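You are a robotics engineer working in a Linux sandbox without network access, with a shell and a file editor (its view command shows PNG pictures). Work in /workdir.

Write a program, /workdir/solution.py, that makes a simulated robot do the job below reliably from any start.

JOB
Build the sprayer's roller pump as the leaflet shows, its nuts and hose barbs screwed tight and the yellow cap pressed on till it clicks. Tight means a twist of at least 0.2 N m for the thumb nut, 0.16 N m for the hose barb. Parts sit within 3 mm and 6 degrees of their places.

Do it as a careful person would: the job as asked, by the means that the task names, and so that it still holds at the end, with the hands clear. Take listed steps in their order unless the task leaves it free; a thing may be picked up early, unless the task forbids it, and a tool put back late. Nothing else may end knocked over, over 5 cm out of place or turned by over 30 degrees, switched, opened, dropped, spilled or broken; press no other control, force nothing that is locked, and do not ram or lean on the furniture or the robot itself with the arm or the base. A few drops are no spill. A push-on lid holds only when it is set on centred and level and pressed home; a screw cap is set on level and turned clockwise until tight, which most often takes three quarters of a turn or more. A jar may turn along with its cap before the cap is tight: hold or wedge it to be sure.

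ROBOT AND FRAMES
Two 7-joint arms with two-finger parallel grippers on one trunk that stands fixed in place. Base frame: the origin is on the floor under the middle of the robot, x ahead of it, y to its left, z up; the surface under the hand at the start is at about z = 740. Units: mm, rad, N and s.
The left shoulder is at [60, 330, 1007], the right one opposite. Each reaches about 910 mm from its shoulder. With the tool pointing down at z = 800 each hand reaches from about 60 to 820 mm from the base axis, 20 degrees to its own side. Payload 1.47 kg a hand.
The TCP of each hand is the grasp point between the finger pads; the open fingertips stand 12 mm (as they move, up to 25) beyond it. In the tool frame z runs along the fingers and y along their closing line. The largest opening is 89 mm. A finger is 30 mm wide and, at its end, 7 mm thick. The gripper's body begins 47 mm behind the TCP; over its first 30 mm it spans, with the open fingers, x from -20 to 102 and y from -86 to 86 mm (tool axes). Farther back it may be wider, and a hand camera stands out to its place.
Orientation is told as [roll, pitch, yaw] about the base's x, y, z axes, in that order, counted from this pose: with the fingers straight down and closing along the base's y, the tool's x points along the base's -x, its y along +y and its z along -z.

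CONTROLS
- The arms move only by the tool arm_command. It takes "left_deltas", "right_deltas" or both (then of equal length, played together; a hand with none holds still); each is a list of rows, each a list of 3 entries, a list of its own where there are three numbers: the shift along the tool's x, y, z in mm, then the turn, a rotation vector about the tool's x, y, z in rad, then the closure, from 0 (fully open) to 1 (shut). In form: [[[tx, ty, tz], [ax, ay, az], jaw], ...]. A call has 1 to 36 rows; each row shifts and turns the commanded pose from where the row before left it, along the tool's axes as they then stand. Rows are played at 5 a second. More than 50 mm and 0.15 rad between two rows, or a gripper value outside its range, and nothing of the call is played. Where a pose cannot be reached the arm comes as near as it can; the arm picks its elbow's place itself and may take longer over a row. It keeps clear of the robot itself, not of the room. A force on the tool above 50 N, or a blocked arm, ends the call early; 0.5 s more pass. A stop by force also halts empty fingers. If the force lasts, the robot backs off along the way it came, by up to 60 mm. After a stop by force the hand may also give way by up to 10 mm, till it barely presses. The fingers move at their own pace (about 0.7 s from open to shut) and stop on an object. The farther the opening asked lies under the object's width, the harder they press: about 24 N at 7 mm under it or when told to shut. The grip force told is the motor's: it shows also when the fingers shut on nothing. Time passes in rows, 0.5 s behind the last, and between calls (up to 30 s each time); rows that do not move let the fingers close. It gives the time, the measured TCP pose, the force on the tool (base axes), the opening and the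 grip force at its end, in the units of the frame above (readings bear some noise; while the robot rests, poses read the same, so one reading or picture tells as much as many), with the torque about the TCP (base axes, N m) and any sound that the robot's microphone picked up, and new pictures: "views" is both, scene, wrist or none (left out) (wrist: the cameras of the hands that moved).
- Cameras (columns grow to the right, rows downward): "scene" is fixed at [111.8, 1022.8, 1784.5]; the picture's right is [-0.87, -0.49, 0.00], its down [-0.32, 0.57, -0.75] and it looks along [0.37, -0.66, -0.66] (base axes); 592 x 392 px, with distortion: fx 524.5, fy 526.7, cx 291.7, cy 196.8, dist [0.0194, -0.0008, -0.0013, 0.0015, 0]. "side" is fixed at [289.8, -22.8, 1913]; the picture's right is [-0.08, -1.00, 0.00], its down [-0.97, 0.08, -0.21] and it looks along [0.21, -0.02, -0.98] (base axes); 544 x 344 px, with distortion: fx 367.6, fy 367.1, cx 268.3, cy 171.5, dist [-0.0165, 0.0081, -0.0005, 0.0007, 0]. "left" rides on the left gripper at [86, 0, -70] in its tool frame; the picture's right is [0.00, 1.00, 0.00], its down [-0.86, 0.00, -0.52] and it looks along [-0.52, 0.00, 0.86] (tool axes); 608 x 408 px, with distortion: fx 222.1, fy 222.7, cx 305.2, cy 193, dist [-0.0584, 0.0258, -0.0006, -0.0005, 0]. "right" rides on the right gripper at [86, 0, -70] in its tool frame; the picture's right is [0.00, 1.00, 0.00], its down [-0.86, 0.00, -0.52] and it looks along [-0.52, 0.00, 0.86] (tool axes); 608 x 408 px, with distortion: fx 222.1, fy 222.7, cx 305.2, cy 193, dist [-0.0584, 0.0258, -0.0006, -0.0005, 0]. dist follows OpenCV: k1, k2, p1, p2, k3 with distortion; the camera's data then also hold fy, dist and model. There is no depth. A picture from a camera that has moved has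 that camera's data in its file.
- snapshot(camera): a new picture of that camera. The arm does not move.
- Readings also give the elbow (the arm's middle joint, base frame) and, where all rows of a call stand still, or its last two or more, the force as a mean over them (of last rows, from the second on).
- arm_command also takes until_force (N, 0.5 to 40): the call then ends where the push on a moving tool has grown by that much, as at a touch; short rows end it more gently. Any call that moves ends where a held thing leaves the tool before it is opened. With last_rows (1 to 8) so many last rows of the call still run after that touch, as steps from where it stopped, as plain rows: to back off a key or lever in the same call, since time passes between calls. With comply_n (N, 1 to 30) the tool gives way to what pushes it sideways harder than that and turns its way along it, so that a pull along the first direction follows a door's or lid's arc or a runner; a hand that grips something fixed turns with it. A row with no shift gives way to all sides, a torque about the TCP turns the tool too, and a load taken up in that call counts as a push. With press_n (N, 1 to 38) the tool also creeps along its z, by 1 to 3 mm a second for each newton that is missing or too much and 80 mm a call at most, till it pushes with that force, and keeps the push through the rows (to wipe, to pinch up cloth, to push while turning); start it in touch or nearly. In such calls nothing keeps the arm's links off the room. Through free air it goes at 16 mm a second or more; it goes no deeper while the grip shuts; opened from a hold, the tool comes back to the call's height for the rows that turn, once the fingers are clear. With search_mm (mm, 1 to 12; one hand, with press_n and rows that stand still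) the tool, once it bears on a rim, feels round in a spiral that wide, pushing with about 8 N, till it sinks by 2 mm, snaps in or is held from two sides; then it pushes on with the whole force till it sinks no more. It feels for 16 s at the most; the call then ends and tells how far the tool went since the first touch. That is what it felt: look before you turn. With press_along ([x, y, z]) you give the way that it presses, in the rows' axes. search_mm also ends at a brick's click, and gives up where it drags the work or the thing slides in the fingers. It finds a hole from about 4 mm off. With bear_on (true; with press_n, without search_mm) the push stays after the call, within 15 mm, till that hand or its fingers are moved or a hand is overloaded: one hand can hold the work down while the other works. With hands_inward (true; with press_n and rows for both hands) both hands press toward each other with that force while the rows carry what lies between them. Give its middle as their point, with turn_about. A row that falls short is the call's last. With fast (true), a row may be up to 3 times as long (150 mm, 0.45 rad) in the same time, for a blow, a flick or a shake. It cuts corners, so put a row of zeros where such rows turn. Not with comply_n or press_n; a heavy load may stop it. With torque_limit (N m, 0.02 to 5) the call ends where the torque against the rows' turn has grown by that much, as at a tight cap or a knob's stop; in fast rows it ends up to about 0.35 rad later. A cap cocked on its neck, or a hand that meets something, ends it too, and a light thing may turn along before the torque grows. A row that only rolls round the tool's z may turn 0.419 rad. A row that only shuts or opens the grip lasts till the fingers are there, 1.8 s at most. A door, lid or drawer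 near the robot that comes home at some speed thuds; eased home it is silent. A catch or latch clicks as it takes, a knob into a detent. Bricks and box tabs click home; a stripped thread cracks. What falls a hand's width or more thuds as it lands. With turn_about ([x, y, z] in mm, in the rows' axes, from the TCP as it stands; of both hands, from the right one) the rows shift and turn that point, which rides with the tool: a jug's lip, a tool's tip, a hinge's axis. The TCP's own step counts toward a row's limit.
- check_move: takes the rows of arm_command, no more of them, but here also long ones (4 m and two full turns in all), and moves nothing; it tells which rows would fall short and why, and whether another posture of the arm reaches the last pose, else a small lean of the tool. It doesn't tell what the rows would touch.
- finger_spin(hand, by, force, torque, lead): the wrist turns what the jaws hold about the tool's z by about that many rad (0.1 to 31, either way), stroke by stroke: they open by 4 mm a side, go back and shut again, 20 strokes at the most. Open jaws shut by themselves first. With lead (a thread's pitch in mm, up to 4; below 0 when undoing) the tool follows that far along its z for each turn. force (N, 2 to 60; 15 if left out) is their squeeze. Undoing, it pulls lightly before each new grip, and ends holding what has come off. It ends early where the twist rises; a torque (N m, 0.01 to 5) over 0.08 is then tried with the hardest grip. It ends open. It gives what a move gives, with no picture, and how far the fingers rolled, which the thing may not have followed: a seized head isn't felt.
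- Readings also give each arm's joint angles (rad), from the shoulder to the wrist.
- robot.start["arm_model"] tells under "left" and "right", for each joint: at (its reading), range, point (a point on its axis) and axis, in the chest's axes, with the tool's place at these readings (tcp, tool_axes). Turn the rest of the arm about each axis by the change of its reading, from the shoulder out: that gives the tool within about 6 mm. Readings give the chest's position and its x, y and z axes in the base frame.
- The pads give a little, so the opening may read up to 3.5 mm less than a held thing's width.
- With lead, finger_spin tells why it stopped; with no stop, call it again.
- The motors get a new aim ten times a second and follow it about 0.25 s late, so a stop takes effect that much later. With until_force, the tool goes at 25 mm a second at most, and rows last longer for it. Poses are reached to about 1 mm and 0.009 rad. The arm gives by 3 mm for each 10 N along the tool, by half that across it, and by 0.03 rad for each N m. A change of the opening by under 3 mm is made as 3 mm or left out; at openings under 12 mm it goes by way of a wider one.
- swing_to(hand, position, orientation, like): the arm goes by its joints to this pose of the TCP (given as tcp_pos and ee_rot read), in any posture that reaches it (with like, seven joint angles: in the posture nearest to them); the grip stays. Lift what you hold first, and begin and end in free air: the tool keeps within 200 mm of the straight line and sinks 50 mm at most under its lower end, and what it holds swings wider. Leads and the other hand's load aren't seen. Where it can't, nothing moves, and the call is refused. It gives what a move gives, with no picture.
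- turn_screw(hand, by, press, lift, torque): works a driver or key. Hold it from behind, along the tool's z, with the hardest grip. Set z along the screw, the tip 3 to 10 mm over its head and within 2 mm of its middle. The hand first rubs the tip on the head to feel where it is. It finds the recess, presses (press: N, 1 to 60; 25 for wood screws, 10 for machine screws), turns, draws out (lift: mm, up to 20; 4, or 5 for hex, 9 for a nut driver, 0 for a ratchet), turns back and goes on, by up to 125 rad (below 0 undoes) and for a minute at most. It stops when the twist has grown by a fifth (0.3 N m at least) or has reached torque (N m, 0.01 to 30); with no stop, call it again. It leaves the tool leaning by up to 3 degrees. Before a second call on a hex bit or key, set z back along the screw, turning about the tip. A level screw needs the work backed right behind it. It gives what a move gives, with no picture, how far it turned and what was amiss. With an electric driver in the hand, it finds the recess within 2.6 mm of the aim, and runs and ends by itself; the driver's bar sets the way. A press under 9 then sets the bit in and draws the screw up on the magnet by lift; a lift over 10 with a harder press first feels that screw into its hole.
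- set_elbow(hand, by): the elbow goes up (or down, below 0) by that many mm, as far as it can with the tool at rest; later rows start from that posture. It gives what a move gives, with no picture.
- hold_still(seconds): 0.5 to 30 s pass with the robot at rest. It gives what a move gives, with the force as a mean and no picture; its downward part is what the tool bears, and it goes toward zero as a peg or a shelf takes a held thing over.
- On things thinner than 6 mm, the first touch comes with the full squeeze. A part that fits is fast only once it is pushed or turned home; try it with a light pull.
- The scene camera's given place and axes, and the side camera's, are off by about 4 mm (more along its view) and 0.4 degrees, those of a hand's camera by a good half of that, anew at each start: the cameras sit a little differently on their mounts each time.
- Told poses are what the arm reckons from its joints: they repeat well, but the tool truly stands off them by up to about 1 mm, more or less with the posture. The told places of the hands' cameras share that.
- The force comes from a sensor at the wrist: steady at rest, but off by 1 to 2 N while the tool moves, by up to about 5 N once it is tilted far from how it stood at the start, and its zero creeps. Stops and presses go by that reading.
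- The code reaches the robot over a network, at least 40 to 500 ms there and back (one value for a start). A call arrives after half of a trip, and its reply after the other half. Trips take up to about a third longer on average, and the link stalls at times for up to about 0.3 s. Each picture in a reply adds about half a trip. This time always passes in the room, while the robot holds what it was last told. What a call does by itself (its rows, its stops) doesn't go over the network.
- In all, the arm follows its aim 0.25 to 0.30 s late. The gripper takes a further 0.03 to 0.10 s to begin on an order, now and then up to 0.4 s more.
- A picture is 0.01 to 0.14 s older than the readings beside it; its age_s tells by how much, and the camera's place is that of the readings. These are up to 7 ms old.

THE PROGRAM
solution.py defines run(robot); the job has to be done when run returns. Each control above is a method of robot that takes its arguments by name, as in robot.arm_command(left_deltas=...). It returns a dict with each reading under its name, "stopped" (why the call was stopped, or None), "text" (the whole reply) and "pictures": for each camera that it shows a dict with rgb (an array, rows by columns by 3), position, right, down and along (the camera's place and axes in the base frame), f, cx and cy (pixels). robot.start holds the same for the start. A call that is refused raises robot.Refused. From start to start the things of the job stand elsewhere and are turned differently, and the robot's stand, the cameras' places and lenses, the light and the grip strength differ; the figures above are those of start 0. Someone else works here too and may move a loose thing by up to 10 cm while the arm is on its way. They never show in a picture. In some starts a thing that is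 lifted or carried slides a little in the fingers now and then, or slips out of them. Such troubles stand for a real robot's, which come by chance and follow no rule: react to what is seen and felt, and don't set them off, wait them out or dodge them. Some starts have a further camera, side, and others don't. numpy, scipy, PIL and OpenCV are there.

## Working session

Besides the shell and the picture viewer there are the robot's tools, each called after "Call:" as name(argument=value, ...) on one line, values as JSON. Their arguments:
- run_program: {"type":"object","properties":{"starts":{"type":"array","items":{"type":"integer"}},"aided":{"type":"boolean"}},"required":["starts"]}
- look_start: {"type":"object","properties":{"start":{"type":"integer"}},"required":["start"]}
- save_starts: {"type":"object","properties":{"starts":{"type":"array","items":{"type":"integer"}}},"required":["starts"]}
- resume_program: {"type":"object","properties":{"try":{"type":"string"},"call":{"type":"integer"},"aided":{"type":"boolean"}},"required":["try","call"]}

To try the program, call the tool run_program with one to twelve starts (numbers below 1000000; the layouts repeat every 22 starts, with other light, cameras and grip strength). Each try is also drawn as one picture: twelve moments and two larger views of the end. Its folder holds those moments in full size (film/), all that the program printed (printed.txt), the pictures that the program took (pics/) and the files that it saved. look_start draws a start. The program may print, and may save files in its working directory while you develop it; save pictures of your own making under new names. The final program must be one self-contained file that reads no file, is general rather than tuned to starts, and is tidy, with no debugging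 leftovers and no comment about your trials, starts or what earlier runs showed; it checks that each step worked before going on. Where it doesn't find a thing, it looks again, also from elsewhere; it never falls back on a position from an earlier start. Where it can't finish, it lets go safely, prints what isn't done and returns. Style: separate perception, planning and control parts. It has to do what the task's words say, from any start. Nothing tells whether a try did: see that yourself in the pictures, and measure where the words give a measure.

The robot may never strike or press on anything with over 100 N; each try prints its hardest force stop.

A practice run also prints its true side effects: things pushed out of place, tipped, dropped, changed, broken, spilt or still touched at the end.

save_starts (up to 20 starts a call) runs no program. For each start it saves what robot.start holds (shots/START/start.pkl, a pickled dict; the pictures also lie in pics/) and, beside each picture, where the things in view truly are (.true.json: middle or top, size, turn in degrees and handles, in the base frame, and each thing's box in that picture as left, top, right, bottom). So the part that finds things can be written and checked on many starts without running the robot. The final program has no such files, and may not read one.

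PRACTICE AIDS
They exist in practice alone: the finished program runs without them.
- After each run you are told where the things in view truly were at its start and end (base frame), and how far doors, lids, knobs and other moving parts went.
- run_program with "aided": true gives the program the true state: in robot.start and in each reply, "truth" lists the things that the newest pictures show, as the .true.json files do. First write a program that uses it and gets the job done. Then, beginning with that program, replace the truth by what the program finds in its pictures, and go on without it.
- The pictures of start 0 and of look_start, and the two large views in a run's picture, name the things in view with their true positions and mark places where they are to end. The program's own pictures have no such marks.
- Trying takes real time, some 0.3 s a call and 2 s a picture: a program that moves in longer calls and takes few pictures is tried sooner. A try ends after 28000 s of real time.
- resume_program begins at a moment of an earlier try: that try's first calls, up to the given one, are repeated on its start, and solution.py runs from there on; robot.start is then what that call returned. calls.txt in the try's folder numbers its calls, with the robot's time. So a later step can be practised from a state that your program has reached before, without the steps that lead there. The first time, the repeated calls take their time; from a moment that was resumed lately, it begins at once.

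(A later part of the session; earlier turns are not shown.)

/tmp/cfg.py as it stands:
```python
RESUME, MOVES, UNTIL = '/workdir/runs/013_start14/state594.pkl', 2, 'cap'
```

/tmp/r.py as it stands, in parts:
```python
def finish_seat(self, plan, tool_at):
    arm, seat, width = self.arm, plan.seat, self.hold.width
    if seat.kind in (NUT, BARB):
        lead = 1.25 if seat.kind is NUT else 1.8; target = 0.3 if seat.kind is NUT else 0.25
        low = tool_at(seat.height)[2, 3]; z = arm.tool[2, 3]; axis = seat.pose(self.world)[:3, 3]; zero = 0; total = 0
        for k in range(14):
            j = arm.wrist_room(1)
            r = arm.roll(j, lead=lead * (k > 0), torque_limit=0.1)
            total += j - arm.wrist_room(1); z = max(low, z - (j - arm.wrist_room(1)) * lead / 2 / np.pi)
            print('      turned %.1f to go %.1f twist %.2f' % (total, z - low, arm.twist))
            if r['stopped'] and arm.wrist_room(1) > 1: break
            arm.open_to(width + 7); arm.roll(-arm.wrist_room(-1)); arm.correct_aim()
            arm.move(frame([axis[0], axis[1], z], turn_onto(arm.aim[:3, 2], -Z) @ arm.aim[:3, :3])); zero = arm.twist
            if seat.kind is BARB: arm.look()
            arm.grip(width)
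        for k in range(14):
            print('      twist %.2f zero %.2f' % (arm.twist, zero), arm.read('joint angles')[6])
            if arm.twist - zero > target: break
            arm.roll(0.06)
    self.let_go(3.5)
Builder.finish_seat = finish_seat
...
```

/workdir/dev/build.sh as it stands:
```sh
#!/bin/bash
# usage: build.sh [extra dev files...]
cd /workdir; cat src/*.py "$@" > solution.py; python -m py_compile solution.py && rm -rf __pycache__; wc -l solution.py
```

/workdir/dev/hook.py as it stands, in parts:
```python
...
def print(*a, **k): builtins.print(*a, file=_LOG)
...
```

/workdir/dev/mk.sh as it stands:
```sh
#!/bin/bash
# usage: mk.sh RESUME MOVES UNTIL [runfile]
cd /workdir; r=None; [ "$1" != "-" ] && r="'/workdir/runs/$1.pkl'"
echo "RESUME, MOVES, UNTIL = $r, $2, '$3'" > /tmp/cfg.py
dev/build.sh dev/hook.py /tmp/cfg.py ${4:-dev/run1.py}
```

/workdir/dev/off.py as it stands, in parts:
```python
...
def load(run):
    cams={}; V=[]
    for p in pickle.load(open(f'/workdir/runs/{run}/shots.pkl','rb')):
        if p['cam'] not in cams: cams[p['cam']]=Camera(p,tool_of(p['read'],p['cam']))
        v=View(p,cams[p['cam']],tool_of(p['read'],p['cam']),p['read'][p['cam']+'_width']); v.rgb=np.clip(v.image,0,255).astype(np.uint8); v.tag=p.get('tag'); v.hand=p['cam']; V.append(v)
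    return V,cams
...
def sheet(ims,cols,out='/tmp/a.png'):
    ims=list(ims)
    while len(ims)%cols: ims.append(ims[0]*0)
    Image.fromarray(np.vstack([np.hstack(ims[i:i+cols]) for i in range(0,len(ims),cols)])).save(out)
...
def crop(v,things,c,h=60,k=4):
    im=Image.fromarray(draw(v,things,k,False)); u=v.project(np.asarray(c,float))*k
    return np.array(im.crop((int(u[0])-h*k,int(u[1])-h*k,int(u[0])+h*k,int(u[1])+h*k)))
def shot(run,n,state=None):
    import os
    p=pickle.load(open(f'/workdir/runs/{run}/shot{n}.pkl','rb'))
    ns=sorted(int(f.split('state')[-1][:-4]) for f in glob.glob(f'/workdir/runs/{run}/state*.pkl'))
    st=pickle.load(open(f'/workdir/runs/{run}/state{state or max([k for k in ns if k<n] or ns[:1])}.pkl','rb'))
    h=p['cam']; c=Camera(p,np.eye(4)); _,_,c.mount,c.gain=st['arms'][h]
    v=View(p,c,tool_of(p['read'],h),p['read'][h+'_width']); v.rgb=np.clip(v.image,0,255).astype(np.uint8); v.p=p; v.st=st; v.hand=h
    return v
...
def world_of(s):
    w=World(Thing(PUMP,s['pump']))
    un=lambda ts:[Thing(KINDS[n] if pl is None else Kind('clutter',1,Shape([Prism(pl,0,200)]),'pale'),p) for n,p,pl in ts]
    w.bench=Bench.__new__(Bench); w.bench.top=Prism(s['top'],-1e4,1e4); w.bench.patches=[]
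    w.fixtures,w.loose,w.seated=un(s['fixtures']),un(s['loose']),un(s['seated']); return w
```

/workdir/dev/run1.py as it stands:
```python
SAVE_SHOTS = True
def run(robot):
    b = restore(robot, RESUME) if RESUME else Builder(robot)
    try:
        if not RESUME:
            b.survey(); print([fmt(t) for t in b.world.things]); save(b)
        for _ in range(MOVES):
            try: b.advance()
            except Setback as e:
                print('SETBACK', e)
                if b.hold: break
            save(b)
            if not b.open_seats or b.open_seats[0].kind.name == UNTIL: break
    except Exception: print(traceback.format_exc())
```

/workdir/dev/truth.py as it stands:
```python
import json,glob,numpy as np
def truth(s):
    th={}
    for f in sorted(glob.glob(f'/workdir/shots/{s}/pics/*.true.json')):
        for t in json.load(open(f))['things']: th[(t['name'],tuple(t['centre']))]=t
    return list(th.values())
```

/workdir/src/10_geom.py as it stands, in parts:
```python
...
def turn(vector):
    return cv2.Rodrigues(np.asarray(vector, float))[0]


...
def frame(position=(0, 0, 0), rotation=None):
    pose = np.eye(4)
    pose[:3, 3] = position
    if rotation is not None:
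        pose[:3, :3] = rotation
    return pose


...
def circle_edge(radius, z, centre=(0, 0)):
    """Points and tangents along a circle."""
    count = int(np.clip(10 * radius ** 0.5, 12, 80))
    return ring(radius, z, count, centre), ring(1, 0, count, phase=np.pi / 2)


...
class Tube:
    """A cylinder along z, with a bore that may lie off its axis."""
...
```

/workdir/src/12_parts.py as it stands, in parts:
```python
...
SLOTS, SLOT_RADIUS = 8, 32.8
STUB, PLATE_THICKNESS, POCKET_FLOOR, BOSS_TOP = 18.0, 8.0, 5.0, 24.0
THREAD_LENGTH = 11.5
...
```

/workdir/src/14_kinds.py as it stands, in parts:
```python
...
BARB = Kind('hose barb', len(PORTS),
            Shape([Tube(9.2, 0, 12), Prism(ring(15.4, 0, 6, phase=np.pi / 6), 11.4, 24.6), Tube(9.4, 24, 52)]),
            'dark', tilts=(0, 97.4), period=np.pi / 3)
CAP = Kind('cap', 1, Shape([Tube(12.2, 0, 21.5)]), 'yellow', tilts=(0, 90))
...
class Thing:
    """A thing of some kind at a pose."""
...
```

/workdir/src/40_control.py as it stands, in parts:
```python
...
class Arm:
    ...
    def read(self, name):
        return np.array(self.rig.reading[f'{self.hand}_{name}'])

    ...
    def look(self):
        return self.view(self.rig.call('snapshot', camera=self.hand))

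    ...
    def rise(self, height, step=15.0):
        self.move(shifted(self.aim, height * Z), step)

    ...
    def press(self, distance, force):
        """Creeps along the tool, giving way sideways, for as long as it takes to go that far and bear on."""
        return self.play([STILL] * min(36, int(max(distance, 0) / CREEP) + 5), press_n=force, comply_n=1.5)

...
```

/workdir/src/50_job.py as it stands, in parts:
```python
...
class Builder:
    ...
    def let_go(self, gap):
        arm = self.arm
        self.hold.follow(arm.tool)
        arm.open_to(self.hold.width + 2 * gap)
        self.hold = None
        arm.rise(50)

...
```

```bash
cd /workdir && head -48 runs/014_start14/log.txt | cut -c1-150; grep -E "==|SET|twist|Err|line" runs/014_start14/log.txt | cut -c1-175 | awk '/twist/{printf "%s;", $0; next}{print}' | sed 's/      / /g; s/turned //g; s/to go //g; s/twist //g; s/zero //g'
```

```text
595 l arm_c 1  t907 [599.8 100.1 908. ] F [ 0.4  0.1 -0.2] w 19.2  
596 l arm_c 3  t908 [599.  100.5 871.9] F [ 0.5  0.  -0.2] w 19.2  
597 l arm_c 7 {'press_n': 5, 'comply_n': 1.5} t910 [599.1 100.8 866.8] F [ 0.6 -0.1  4.1] w 19.2  
598 l arm_c 7 {'press_n': 30, 'comply_n': 1.5} t913 [599.1 100.3 866.7] F [-1.   0.2 28.1] w 14.8  
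599 l arm_c 4  t914 [594.5 103.4 888.8] F [ 0.4  0.1 -0.2] w 18.8  
   # b bearing(599.8,100.1,828.2) err [-1.25  0.08 -2.27] tilt 0 yaw -164.0
   # s seal(599.7,100.1,820.2) err [-0.28  0.1  -2.77] tilt 0 yaw -60.0
601 l arm_c 3  t916 [594.2 103.4 921. ] F [ 0.3  0.2 -0.5] w 18.8  
602 l swing   t919 [ 329.3  479.8 1020.1] F [ 0.5  0.1 -0.2] w 18.8  
603 r swing   t922 [ 472.2 -299.3  831.5] F [-0.1  0.6  0.4] w 36.9  
604 r arm_c 1  t923 [ 472.1 -299.2  831.5] F [0.3 0.4 0.3] w 32.9  
   # A hose barb(443.2,-258.7,756.9 tilt 97) True 0.65
606 r arm_c 3  t924 [ 472.6 -299.5  803.3] F [-0.2  0.4 -0.2] w 32.9  
607 r arm_c 8 {'until_force': 4.0} t927 [ 473.  -299.3  771.6] F [0.  0.6 0.5] w 32.9  
608 r arm_c 1  t928 [ 473.4 -299.8  772.8] F [ 0.2 -0.6  2.8] w 19.6  
   # C held mid [-10.11   0.    30.13] seen- [-1.67 -0.15 -0.06] [-0.02  0.07  0.83] 0.45
610 r arm_c 4  t930 [ 472.4 -299.2  801.3] F [-0.1  0.6  0. ] w 19.6  
611 r arm_c 4  t931 [ 472.4 -299.6  857.4] F [0.  0.5 0. ] w 19.6  
612 r swing   t935 [ 398.6 -185.7  873.6] F [ 0.   0.4 -0.1] w 19.6  
613 r arm_c 4  t937 [ 398.3 -186.4  812.4] F [ 0.3  0.6 -0.1] w 19.6  
   # D held mid [-10.11   0.    30.13] seen- [-0.99 -0.17 -0.03] [-0.02  0.07  0.45] 0.42
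615 r arm_c 13 {'until_force': 3} t940 [ 398.4 -186.3  789. ] F [-0.1  0.3  0.7] w 19.6 {'stopped': 'stopped in row 12 (right hand): touch'} 
   # down hose barb(388.8,-206.8,740.6 y5.5) 4.17
616 r arm_c 1  t941 [ 398.4 -186.3  789. ] F [-0.1  0.4  0.4] w 30.4  
617 r arm_c 5  t943 [ 398.8 -186.1  839.6] F [0.  0.8 0.3] w 30.4  
== state 617 next hose barb
618 r arm_c 3  t944 [ 399.  -186.1  884.2] F [-0.2  0.7  0. ] w 30.4  
619 r swing   t948 [ 389.6 -204.8  884.5] F [-0.4  0.9  0. ] w 30.4  
620 r arm_c 1  t949 [ 389.6 -204.7  884.6] F [-0.5  0.3  0.3] w 33.6  
   # A hose barb(388.5,-208.7,740.0 y5.5) True 0.72
622 r arm_c 4  t951 [ 388.4 -209.4  827.2] F [0.3 0.3 0.2] w 33.6  
623 r arm_c 8 {'until_force': 4.0} t953 [ 388.3 -209.3  793.4] F [0.3 0.7 0.1] w 33.6  
624 r arm_c 1  t954 [ 388.3 -209.3  793.5] F [0.2 0.3 0.4] w 19.2  
   # C held mid [ 0.38  0.   27.52] seen- [-0.21 -0.06  0.01] [ 0.02 -0.03 -0.14] 0.51
626 r arm_c 4  t956 [ 388.4 -209.3  823.5] F [0.1 0.2 0.1] w 19.2  
627 r swing   t958 [599.    0.  894.5] F [0.  0.3 0. ] w 19.2  
   # D held mid [ 0.38  0.   27.52] seen- [-0.25 -0.01  0.01] [ 0.03 -0.05  0.05] 0.61
   # pump pump body(599.5,99.1,739.4 y-0.1) 0.63
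629 r arm_c 3  t960 [598.6  -1.  857.4] F [0.1 0.6 0.1] w 19.2  
   # E held mid [ 0.38  0.   27.52] seen- [-0.21  0.01  0.  ] [ 0.01 -0.01  0.01] 0.53
   # pump pump body(600.0,99.2,739.7 y-0.1) 0.54
631 r arm_c 2  t961 [600.   -0.5 851.8] F [-0.1  0.7 -0.1] w 19.2  
632 r arm_c 5 {'press_n': 8, 'comply_n': 1.5} t963 [599.7  -1.  843.8] F [-3.7 -1.8  7.6] w 19.2  
   # in hose barb(599.9,-0.9,790.3 y15.0) -5.56
   # G held mid [ 0.17  0.01 27.52] seen- [ 0.09 -0.01  0.02] [0.01 0.01 0.08] 0.50
634 r arm_c 7 {'torque_limit': 0.1} t966 [599.9  -0.7 843.2] F [-0.8 -0.2  7.5] w 19.2  
      turned 2.4 to go 5.2 twist 0.04
635 r arm_c 1  t967 [599.8  -0.7 843.2] F [0.3 0.8 0.5] w 26.0  
== state 617 next hose barb
 2.4 5.2 0.04; 7.1 3.9 0.03; 11.8 2.6 0.01; 16.5 1.2 0.04; 17.2 1.0 -0.18; -0.18 -0.00 -1.581; 0.21 -0.00 -1.539; 0.27 -0.00 -1.487;== state 663 next hose barb
```

```bash
cd /workdir && sed -i 's/self.move(shifted(self.aim, height \* Z), step)/self.move(shifted(self.tool, height * Z), step)/' src/40_control.py && cat > /tmp/l.py <<'E'
exec(open('/workdir/dev/off.py').read())
R='014_start14'; ims=[]
for n,c in ((605,[459,-280,753]),(609,[459,-280,753]),(614,[388,-207,790]),(621,[388,-208,766]),(625,[388,-208,766]),(663,[600,0,811])):
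    v=shot(R,n,617); w=world_of(v.st)
    t=[Thing(BARB,frame([388.5,-208.7,740],turn(Z*.096)))] if n in(621,625) else []
    ims.append(crop(v,t,c,55,4))
sheet(ims,3)
E
python /tmp/l.py
```

```text
(no output)
```

View /tmp/a.png

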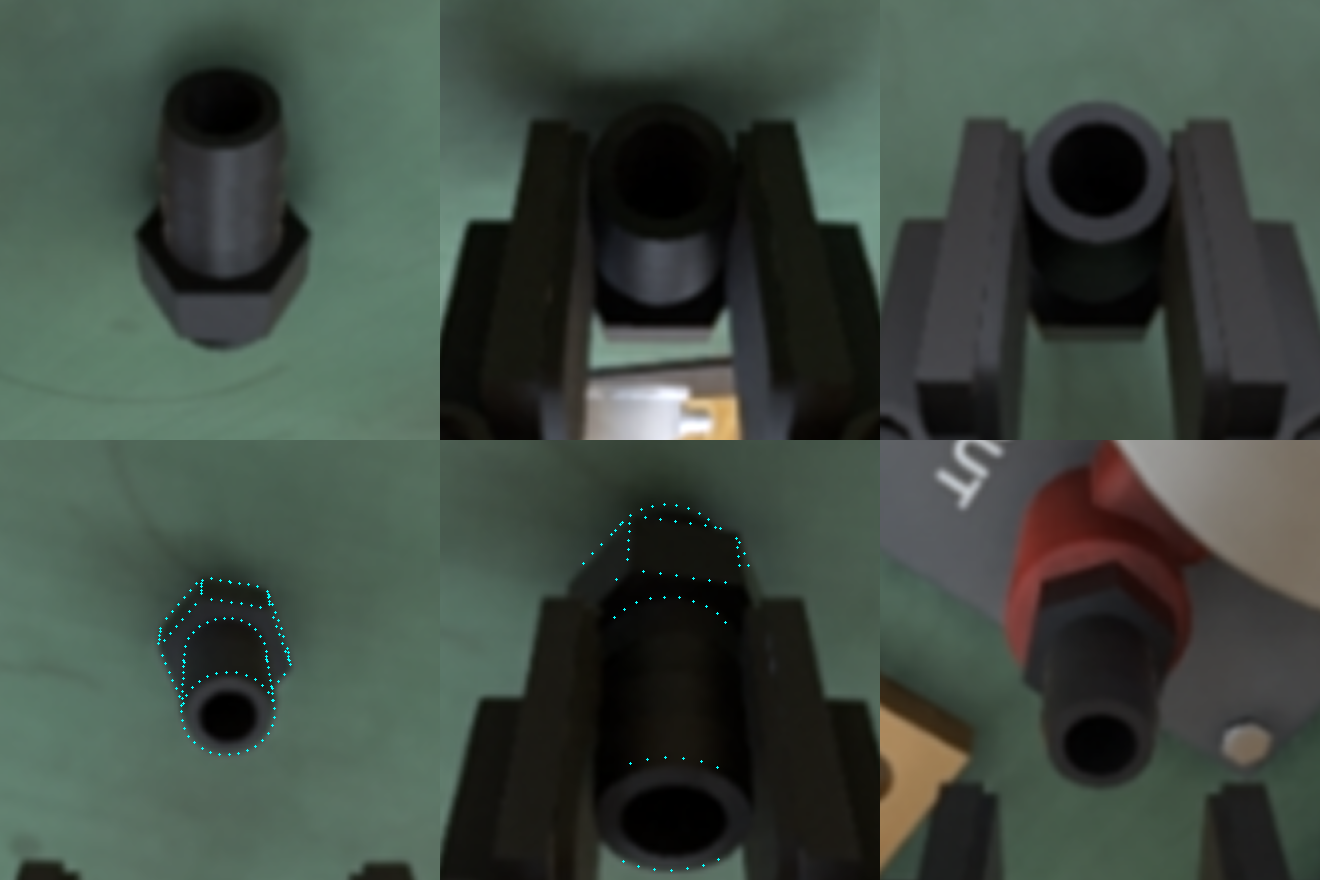

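```bash
cd /workdir && python - <<'E'
s=open('dev/x2.py').read()
s=s.replace("    self.let_go(3.5)","""    if seat.kind is CAP:
        for f in (14, 20, 28, 36):
            r = arm.press(0, f); arm.look()
            if 'click' in r['text']: print(r['text'][-400:]); break
    self.let_go(3.5)""").replace("else 1.8","else 2.0").replace("            if seat.kind is BARB: arm.look()\n","")
open('dev/x2.py','w').write(s)
E
cat dev/x2.py dev/run1.py > /tmp/r.py; dev/mk.sh 014_start14/state663 6 "x" /tmp/r.py
```

```text
1718 solution.py
```

Call:
resume_program(try="014_start14", call=663, aided=true)

```text
start 14: the program ran to its end; ended at 1199 s after 117 calls; force stops 0; side effects: none; picture: runs/015_start14/film.png
truly, at the start (base frame, mm): slotted rotor middle [673.0, 306.0, 795.0], turned 170.0 degrees; pump roller middle [388.0, 67.0, 762.0], turned 9.0 degrees; pump roller middle [569.0, -323.0, 762.0], turned 39.0 degrees; pump roller middle [656.0, -93.0, 762.0], turned 19.0 degrees; pump roller middle [754.0, -125.0, 762.0], turned 69.0 degrees; pump roller middle [706.0, -195.0, 762.0], turned 68.0 degrees; pump roller middle [405.0, 140.0, 762.0], turned 134.0 degrees; pump roller middle [478.0, -102.0, 762.0], turned -87.0 degrees; pump roller middle [585.0, -226.0, 766.0], turned -90.0 degrees; end plate middle [514.0, 474.0, 752.0], turned -110.0 degrees; shaft seal middle [466.0, 232.0, 744.0], turned -42.0 degrees; pump bearing middle [659.0, 484.0, 745.0], turned -122.0 degrees; thumb nut middle [687.0, -316.0, 751.0], turned 84.0 degrees; thumb nut middle [632.0, -351.0, 751.0], turned -77.0 degrees; thumb nut middle [446.0, 28.0, 751.0], turned -118.0 degrees; thumb nut middle [786.0, -237.0, 751.0], turned -80.0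 degrees
truly, at the end (base frame, mm): end plate middle [601.0, 100.0, 827.0], turned 180.0 degrees; pump bearing middle [600.0, 100.0, 836.0], turned -163.0 degrees; thumb nut middle [641.0, 59.0, 834.0], turned 133.0 degrees; thumb nut middle [559.0, 59.0, 834.0], turned -36.0 degrees; thumb nut middle [641.0, 141.0, 834.0], turned -94.0 degrees; thumb nut middle [559.0, 141.0, 834.0], turned -26.0 degrees; hose barb middle [600.0, 200.0, 811.0], turned -87.0 degrees; hose barb middle [600.0, 0.0, 811.0], turned 83.0 degrees; shaft cap middle [600.0, 100.0, 858.0], turned 135.0 degrees; rotor block middle [550.0, 315.0, 752.0], turned -90.0 degrees; roller block middle [560.0, -160.0, 747.0], turned -90.0 degrees; leaflet middle [917.0, 96.0, 873.0], turned -88.0 degrees
```

```bash
cd /workdir && grep -E "# (A|in|down|seated)|press_n|==|SET|twist|Err|line|lick" runs/015_start14/log.txt | cut -c1-175 | awk '/twist/{printf "%s;", $0; next}{print}' | sed 's/      / /g; s/turned //g; s/to go //g; s/twist //g; s/zero //g'; tail -5 runs/015_start14/log.txt | cut -c1-200
```

```text
   # A hose barb(749.6,-67.0,755.7 tilt 97) True 0.84
   # down hose barb(672.7,-195.9,755.9 tilt 97) 2.36
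== state 677 next hose barb
   # A hose barb(671.7,-195.6,756.1 tilt 97) True 0.69
   # down hose barb(389.9,-64.4,741.0 y2.9) 4.45
== state 693 next hose barb
   # A hose barb(390.2,-62.5,740.0 y1.7) True 0.60
709 l arm_c 5 {'press_n': 8, 'comply_n': 1.5} t1086 [599.8 199.3 844.2] F [-3.6  0.3  9.7] w 19.2  
   # in hose barb(599.8,199.4,790.8 y-30.0) -4.82
 2.5 5.9 0.01; 7.4 4.3 -0.03; 12.2 2.8 -0.03; 17.1 1.2 -0.04; 17.9 1.0 -0.25; -0.25 -0.02 1.607; 0.12 -0.02 1.559; 0.18 -0.02 1.51; 0.26 -0.02 1.461;   # seated hose barb(599.9,200.1,784.0 y29.9)
== state 737 next cap
   # A cap(715.9,25.1,739.7) True 0.75
   # down cap(425.3,76.1,739.7) 2.82
== state 753 next cap
   # A cap(425.3,77.1,739.9) True 0.72
769 l arm_c 11 {'press_n': 8, 'comply_n': 1.5} t1188 [600.6  99.4 881.9] F [-0.6  0.7  6.2] w 23.6  
   # in cap(600.2,99.6,848.4) 4.23
771 l arm_c 5 {'press_n': 14, 'comply_n': 1.5} t1189 [600.7  99.3 880.7] F [-1.2  1.1 12.9] w 23.2  
773 l arm_c 5 {'press_n': 20, 'comply_n': 1.5} t1191 [600.5  99.4 879.4] F [-1.   1.2 17.4] w 23.2 {'heard': 'snap'} 
775 l arm_c 5 {'press_n': 28, 'comply_n': 1.5} t1193 [600.3  99.4 866.6] F [-3.2  1.3 23.9] w 23.2  
777 l arm_c 5 {'press_n': 36, 'comply_n': 1.5} t1195 [600.1  99.4 866.6] F [ 1.1  0.4 33.4] w 23.2  
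SETBACK the left arm did not get there: it fell short
== state 780 next cap
  File "solution.py", line 1712, in run
  File "solution.py", line 1617, in advance
    raise RuntimeError('no plan')
RuntimeError: no plan
         ~~~~~~~~~^^
  File "solution.py", line 1617, in advance
    raise RuntimeError('no plan')
RuntimeError: no plan
```

View /workdir/runs/015_start14/film.png

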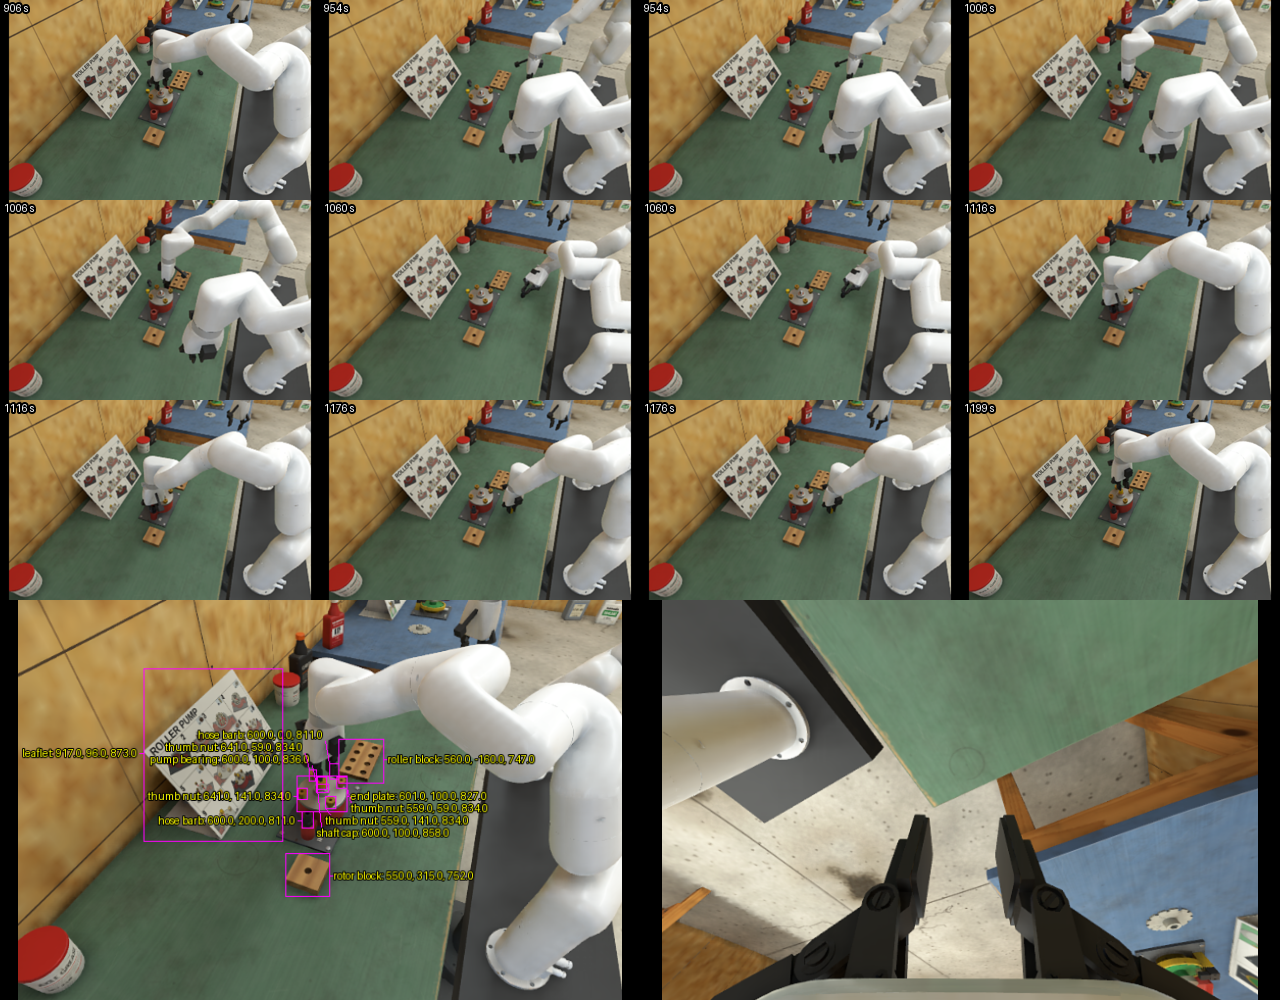

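```bash
cd /workdir && cat > /tmp/l.py <<'E'
exec(open('/workdir/dev/off.py').read())
f=sorted(glob.glob('/workdir/runs/015_start14/shot*.pkl'))[-1]
for t in pickle.load(open(f,'rb'))['truth']: print({k:v for k,v in t.items() if k not in('box',)})
print([t for t in truth(14) if 'seal' in t['name'] or 'bear' in t['name']])
E
python /tmp/l.py | cut -c1-250 | sort -u -t"'" -k4,4
```

```text
{'name': 'end plate', 'centre': [601.0, 100.0, 827.0], 'size': [135.0, 135.0, 24.0], 'yaw': 180.0, 'tilt': 0, 'foot_top_z': [815.0, 839.0]}
{'name': 'hose barb', 'centre': [600.0, 200.0, 811.0], 'size': [27.0, 31.0, 52.0], 'yaw': -87.0, 'tilt': 0, 'foot_top_z': [785.0, 837.0]}
{'name': 'leaflet', 'centre': [917.0, 96.0, 873.0], 'size': [420.0, 193.0, 265.0], 'yaw': -88.0, 'tilt': 0, 'foot_top_z': [740.0, 1005.0]}
{'name': 'pump bearing', 'centre': [601.0, 100.0, 836.0], 'size': [35.0, 35.0, 11.0], 'yaw': -164.0, 'tilt': 0, 'foot_top_z': [831.0, 842.0]}
{'name': 'roller block', 'centre': [560.0, -160.0, 747.0], 'size': [180.0, 95.0, 15.0], 'yaw': -90.0, 'tilt': 0, 'foot_top_z': [740.0, 755.0]}
{'name': 'rotor block', 'centre': [550.0, 315.0, 752.0], 'size': [85.0, 85.0, 24.0], 'yaw': -90.0, 'tilt': 0, 'foot_top_z': [740.0, 764.0]}
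{'name': 'shaft cap', 'centre': [600.0, 100.0, 859.0], 'size': [24.0, 24.0, 21.0], 'yaw': 135.0, 'tilt': 0, 'foot_top_z': [848.0, 869.0]}
[{'name': 'shaft seal', 'centre': [466.0, 232.0, 744.0], 'size': [35.0, 35.0, 8.0], 'yaw': -42.0, 'tilt': 0, 'foot_top_z': [740.0, 748.0], 'box': [165, 178, 179, 191]}, {'name': 'pump bearing', 'centre': [659.0, 484.0, 745.0], 'size': [35.0, 35.0, 11
{'name': 'slotted rotor', 'centre': [601.0, 100.0, 809.0], 'size': [81.0, 81.0, 111.0], 'yaw': 136.0, 'tilt': 0, 'foot_top_z': [753.0, 864.0]}
{'name': 'thumb nut', 'centre': [641.0, 59.0, 834.0], 'size': [26.0, 26.0, 23.0], 'yaw': 133.0, 'tilt': 0, 'foot_top_z': [823.0, 846.0]}
```

```bash
cd /workdir && python - <<'E'
s=open('src/12_parts.py').read()
s=s.replace("STUB, PLATE_THICKNESS, POCKET_FLOOR, BOSS_TOP = 18.0, 8.0, 5.0, 24.0","STUB, PLATE_THICKNESS, POCKET_FLOOR, BOSS_TOP = 18.0, 8.0, 7.6, 24.0")
open('src/12_parts.py','w').write(s)
s=open('src/14_kinds.py').read()
s=s.replace("11.4, 24.6), Tube(9.4, 24, 52)]),","11.4, 24.6), Tube(9.4, 24, 52)],\n                  [circle_edge(6.3, z) for z in (0, 52)]),")
open('src/14_kinds.py','w').write(s)
E
dev/mk.sh - 0 x
```

```text
1695 solution.py
```

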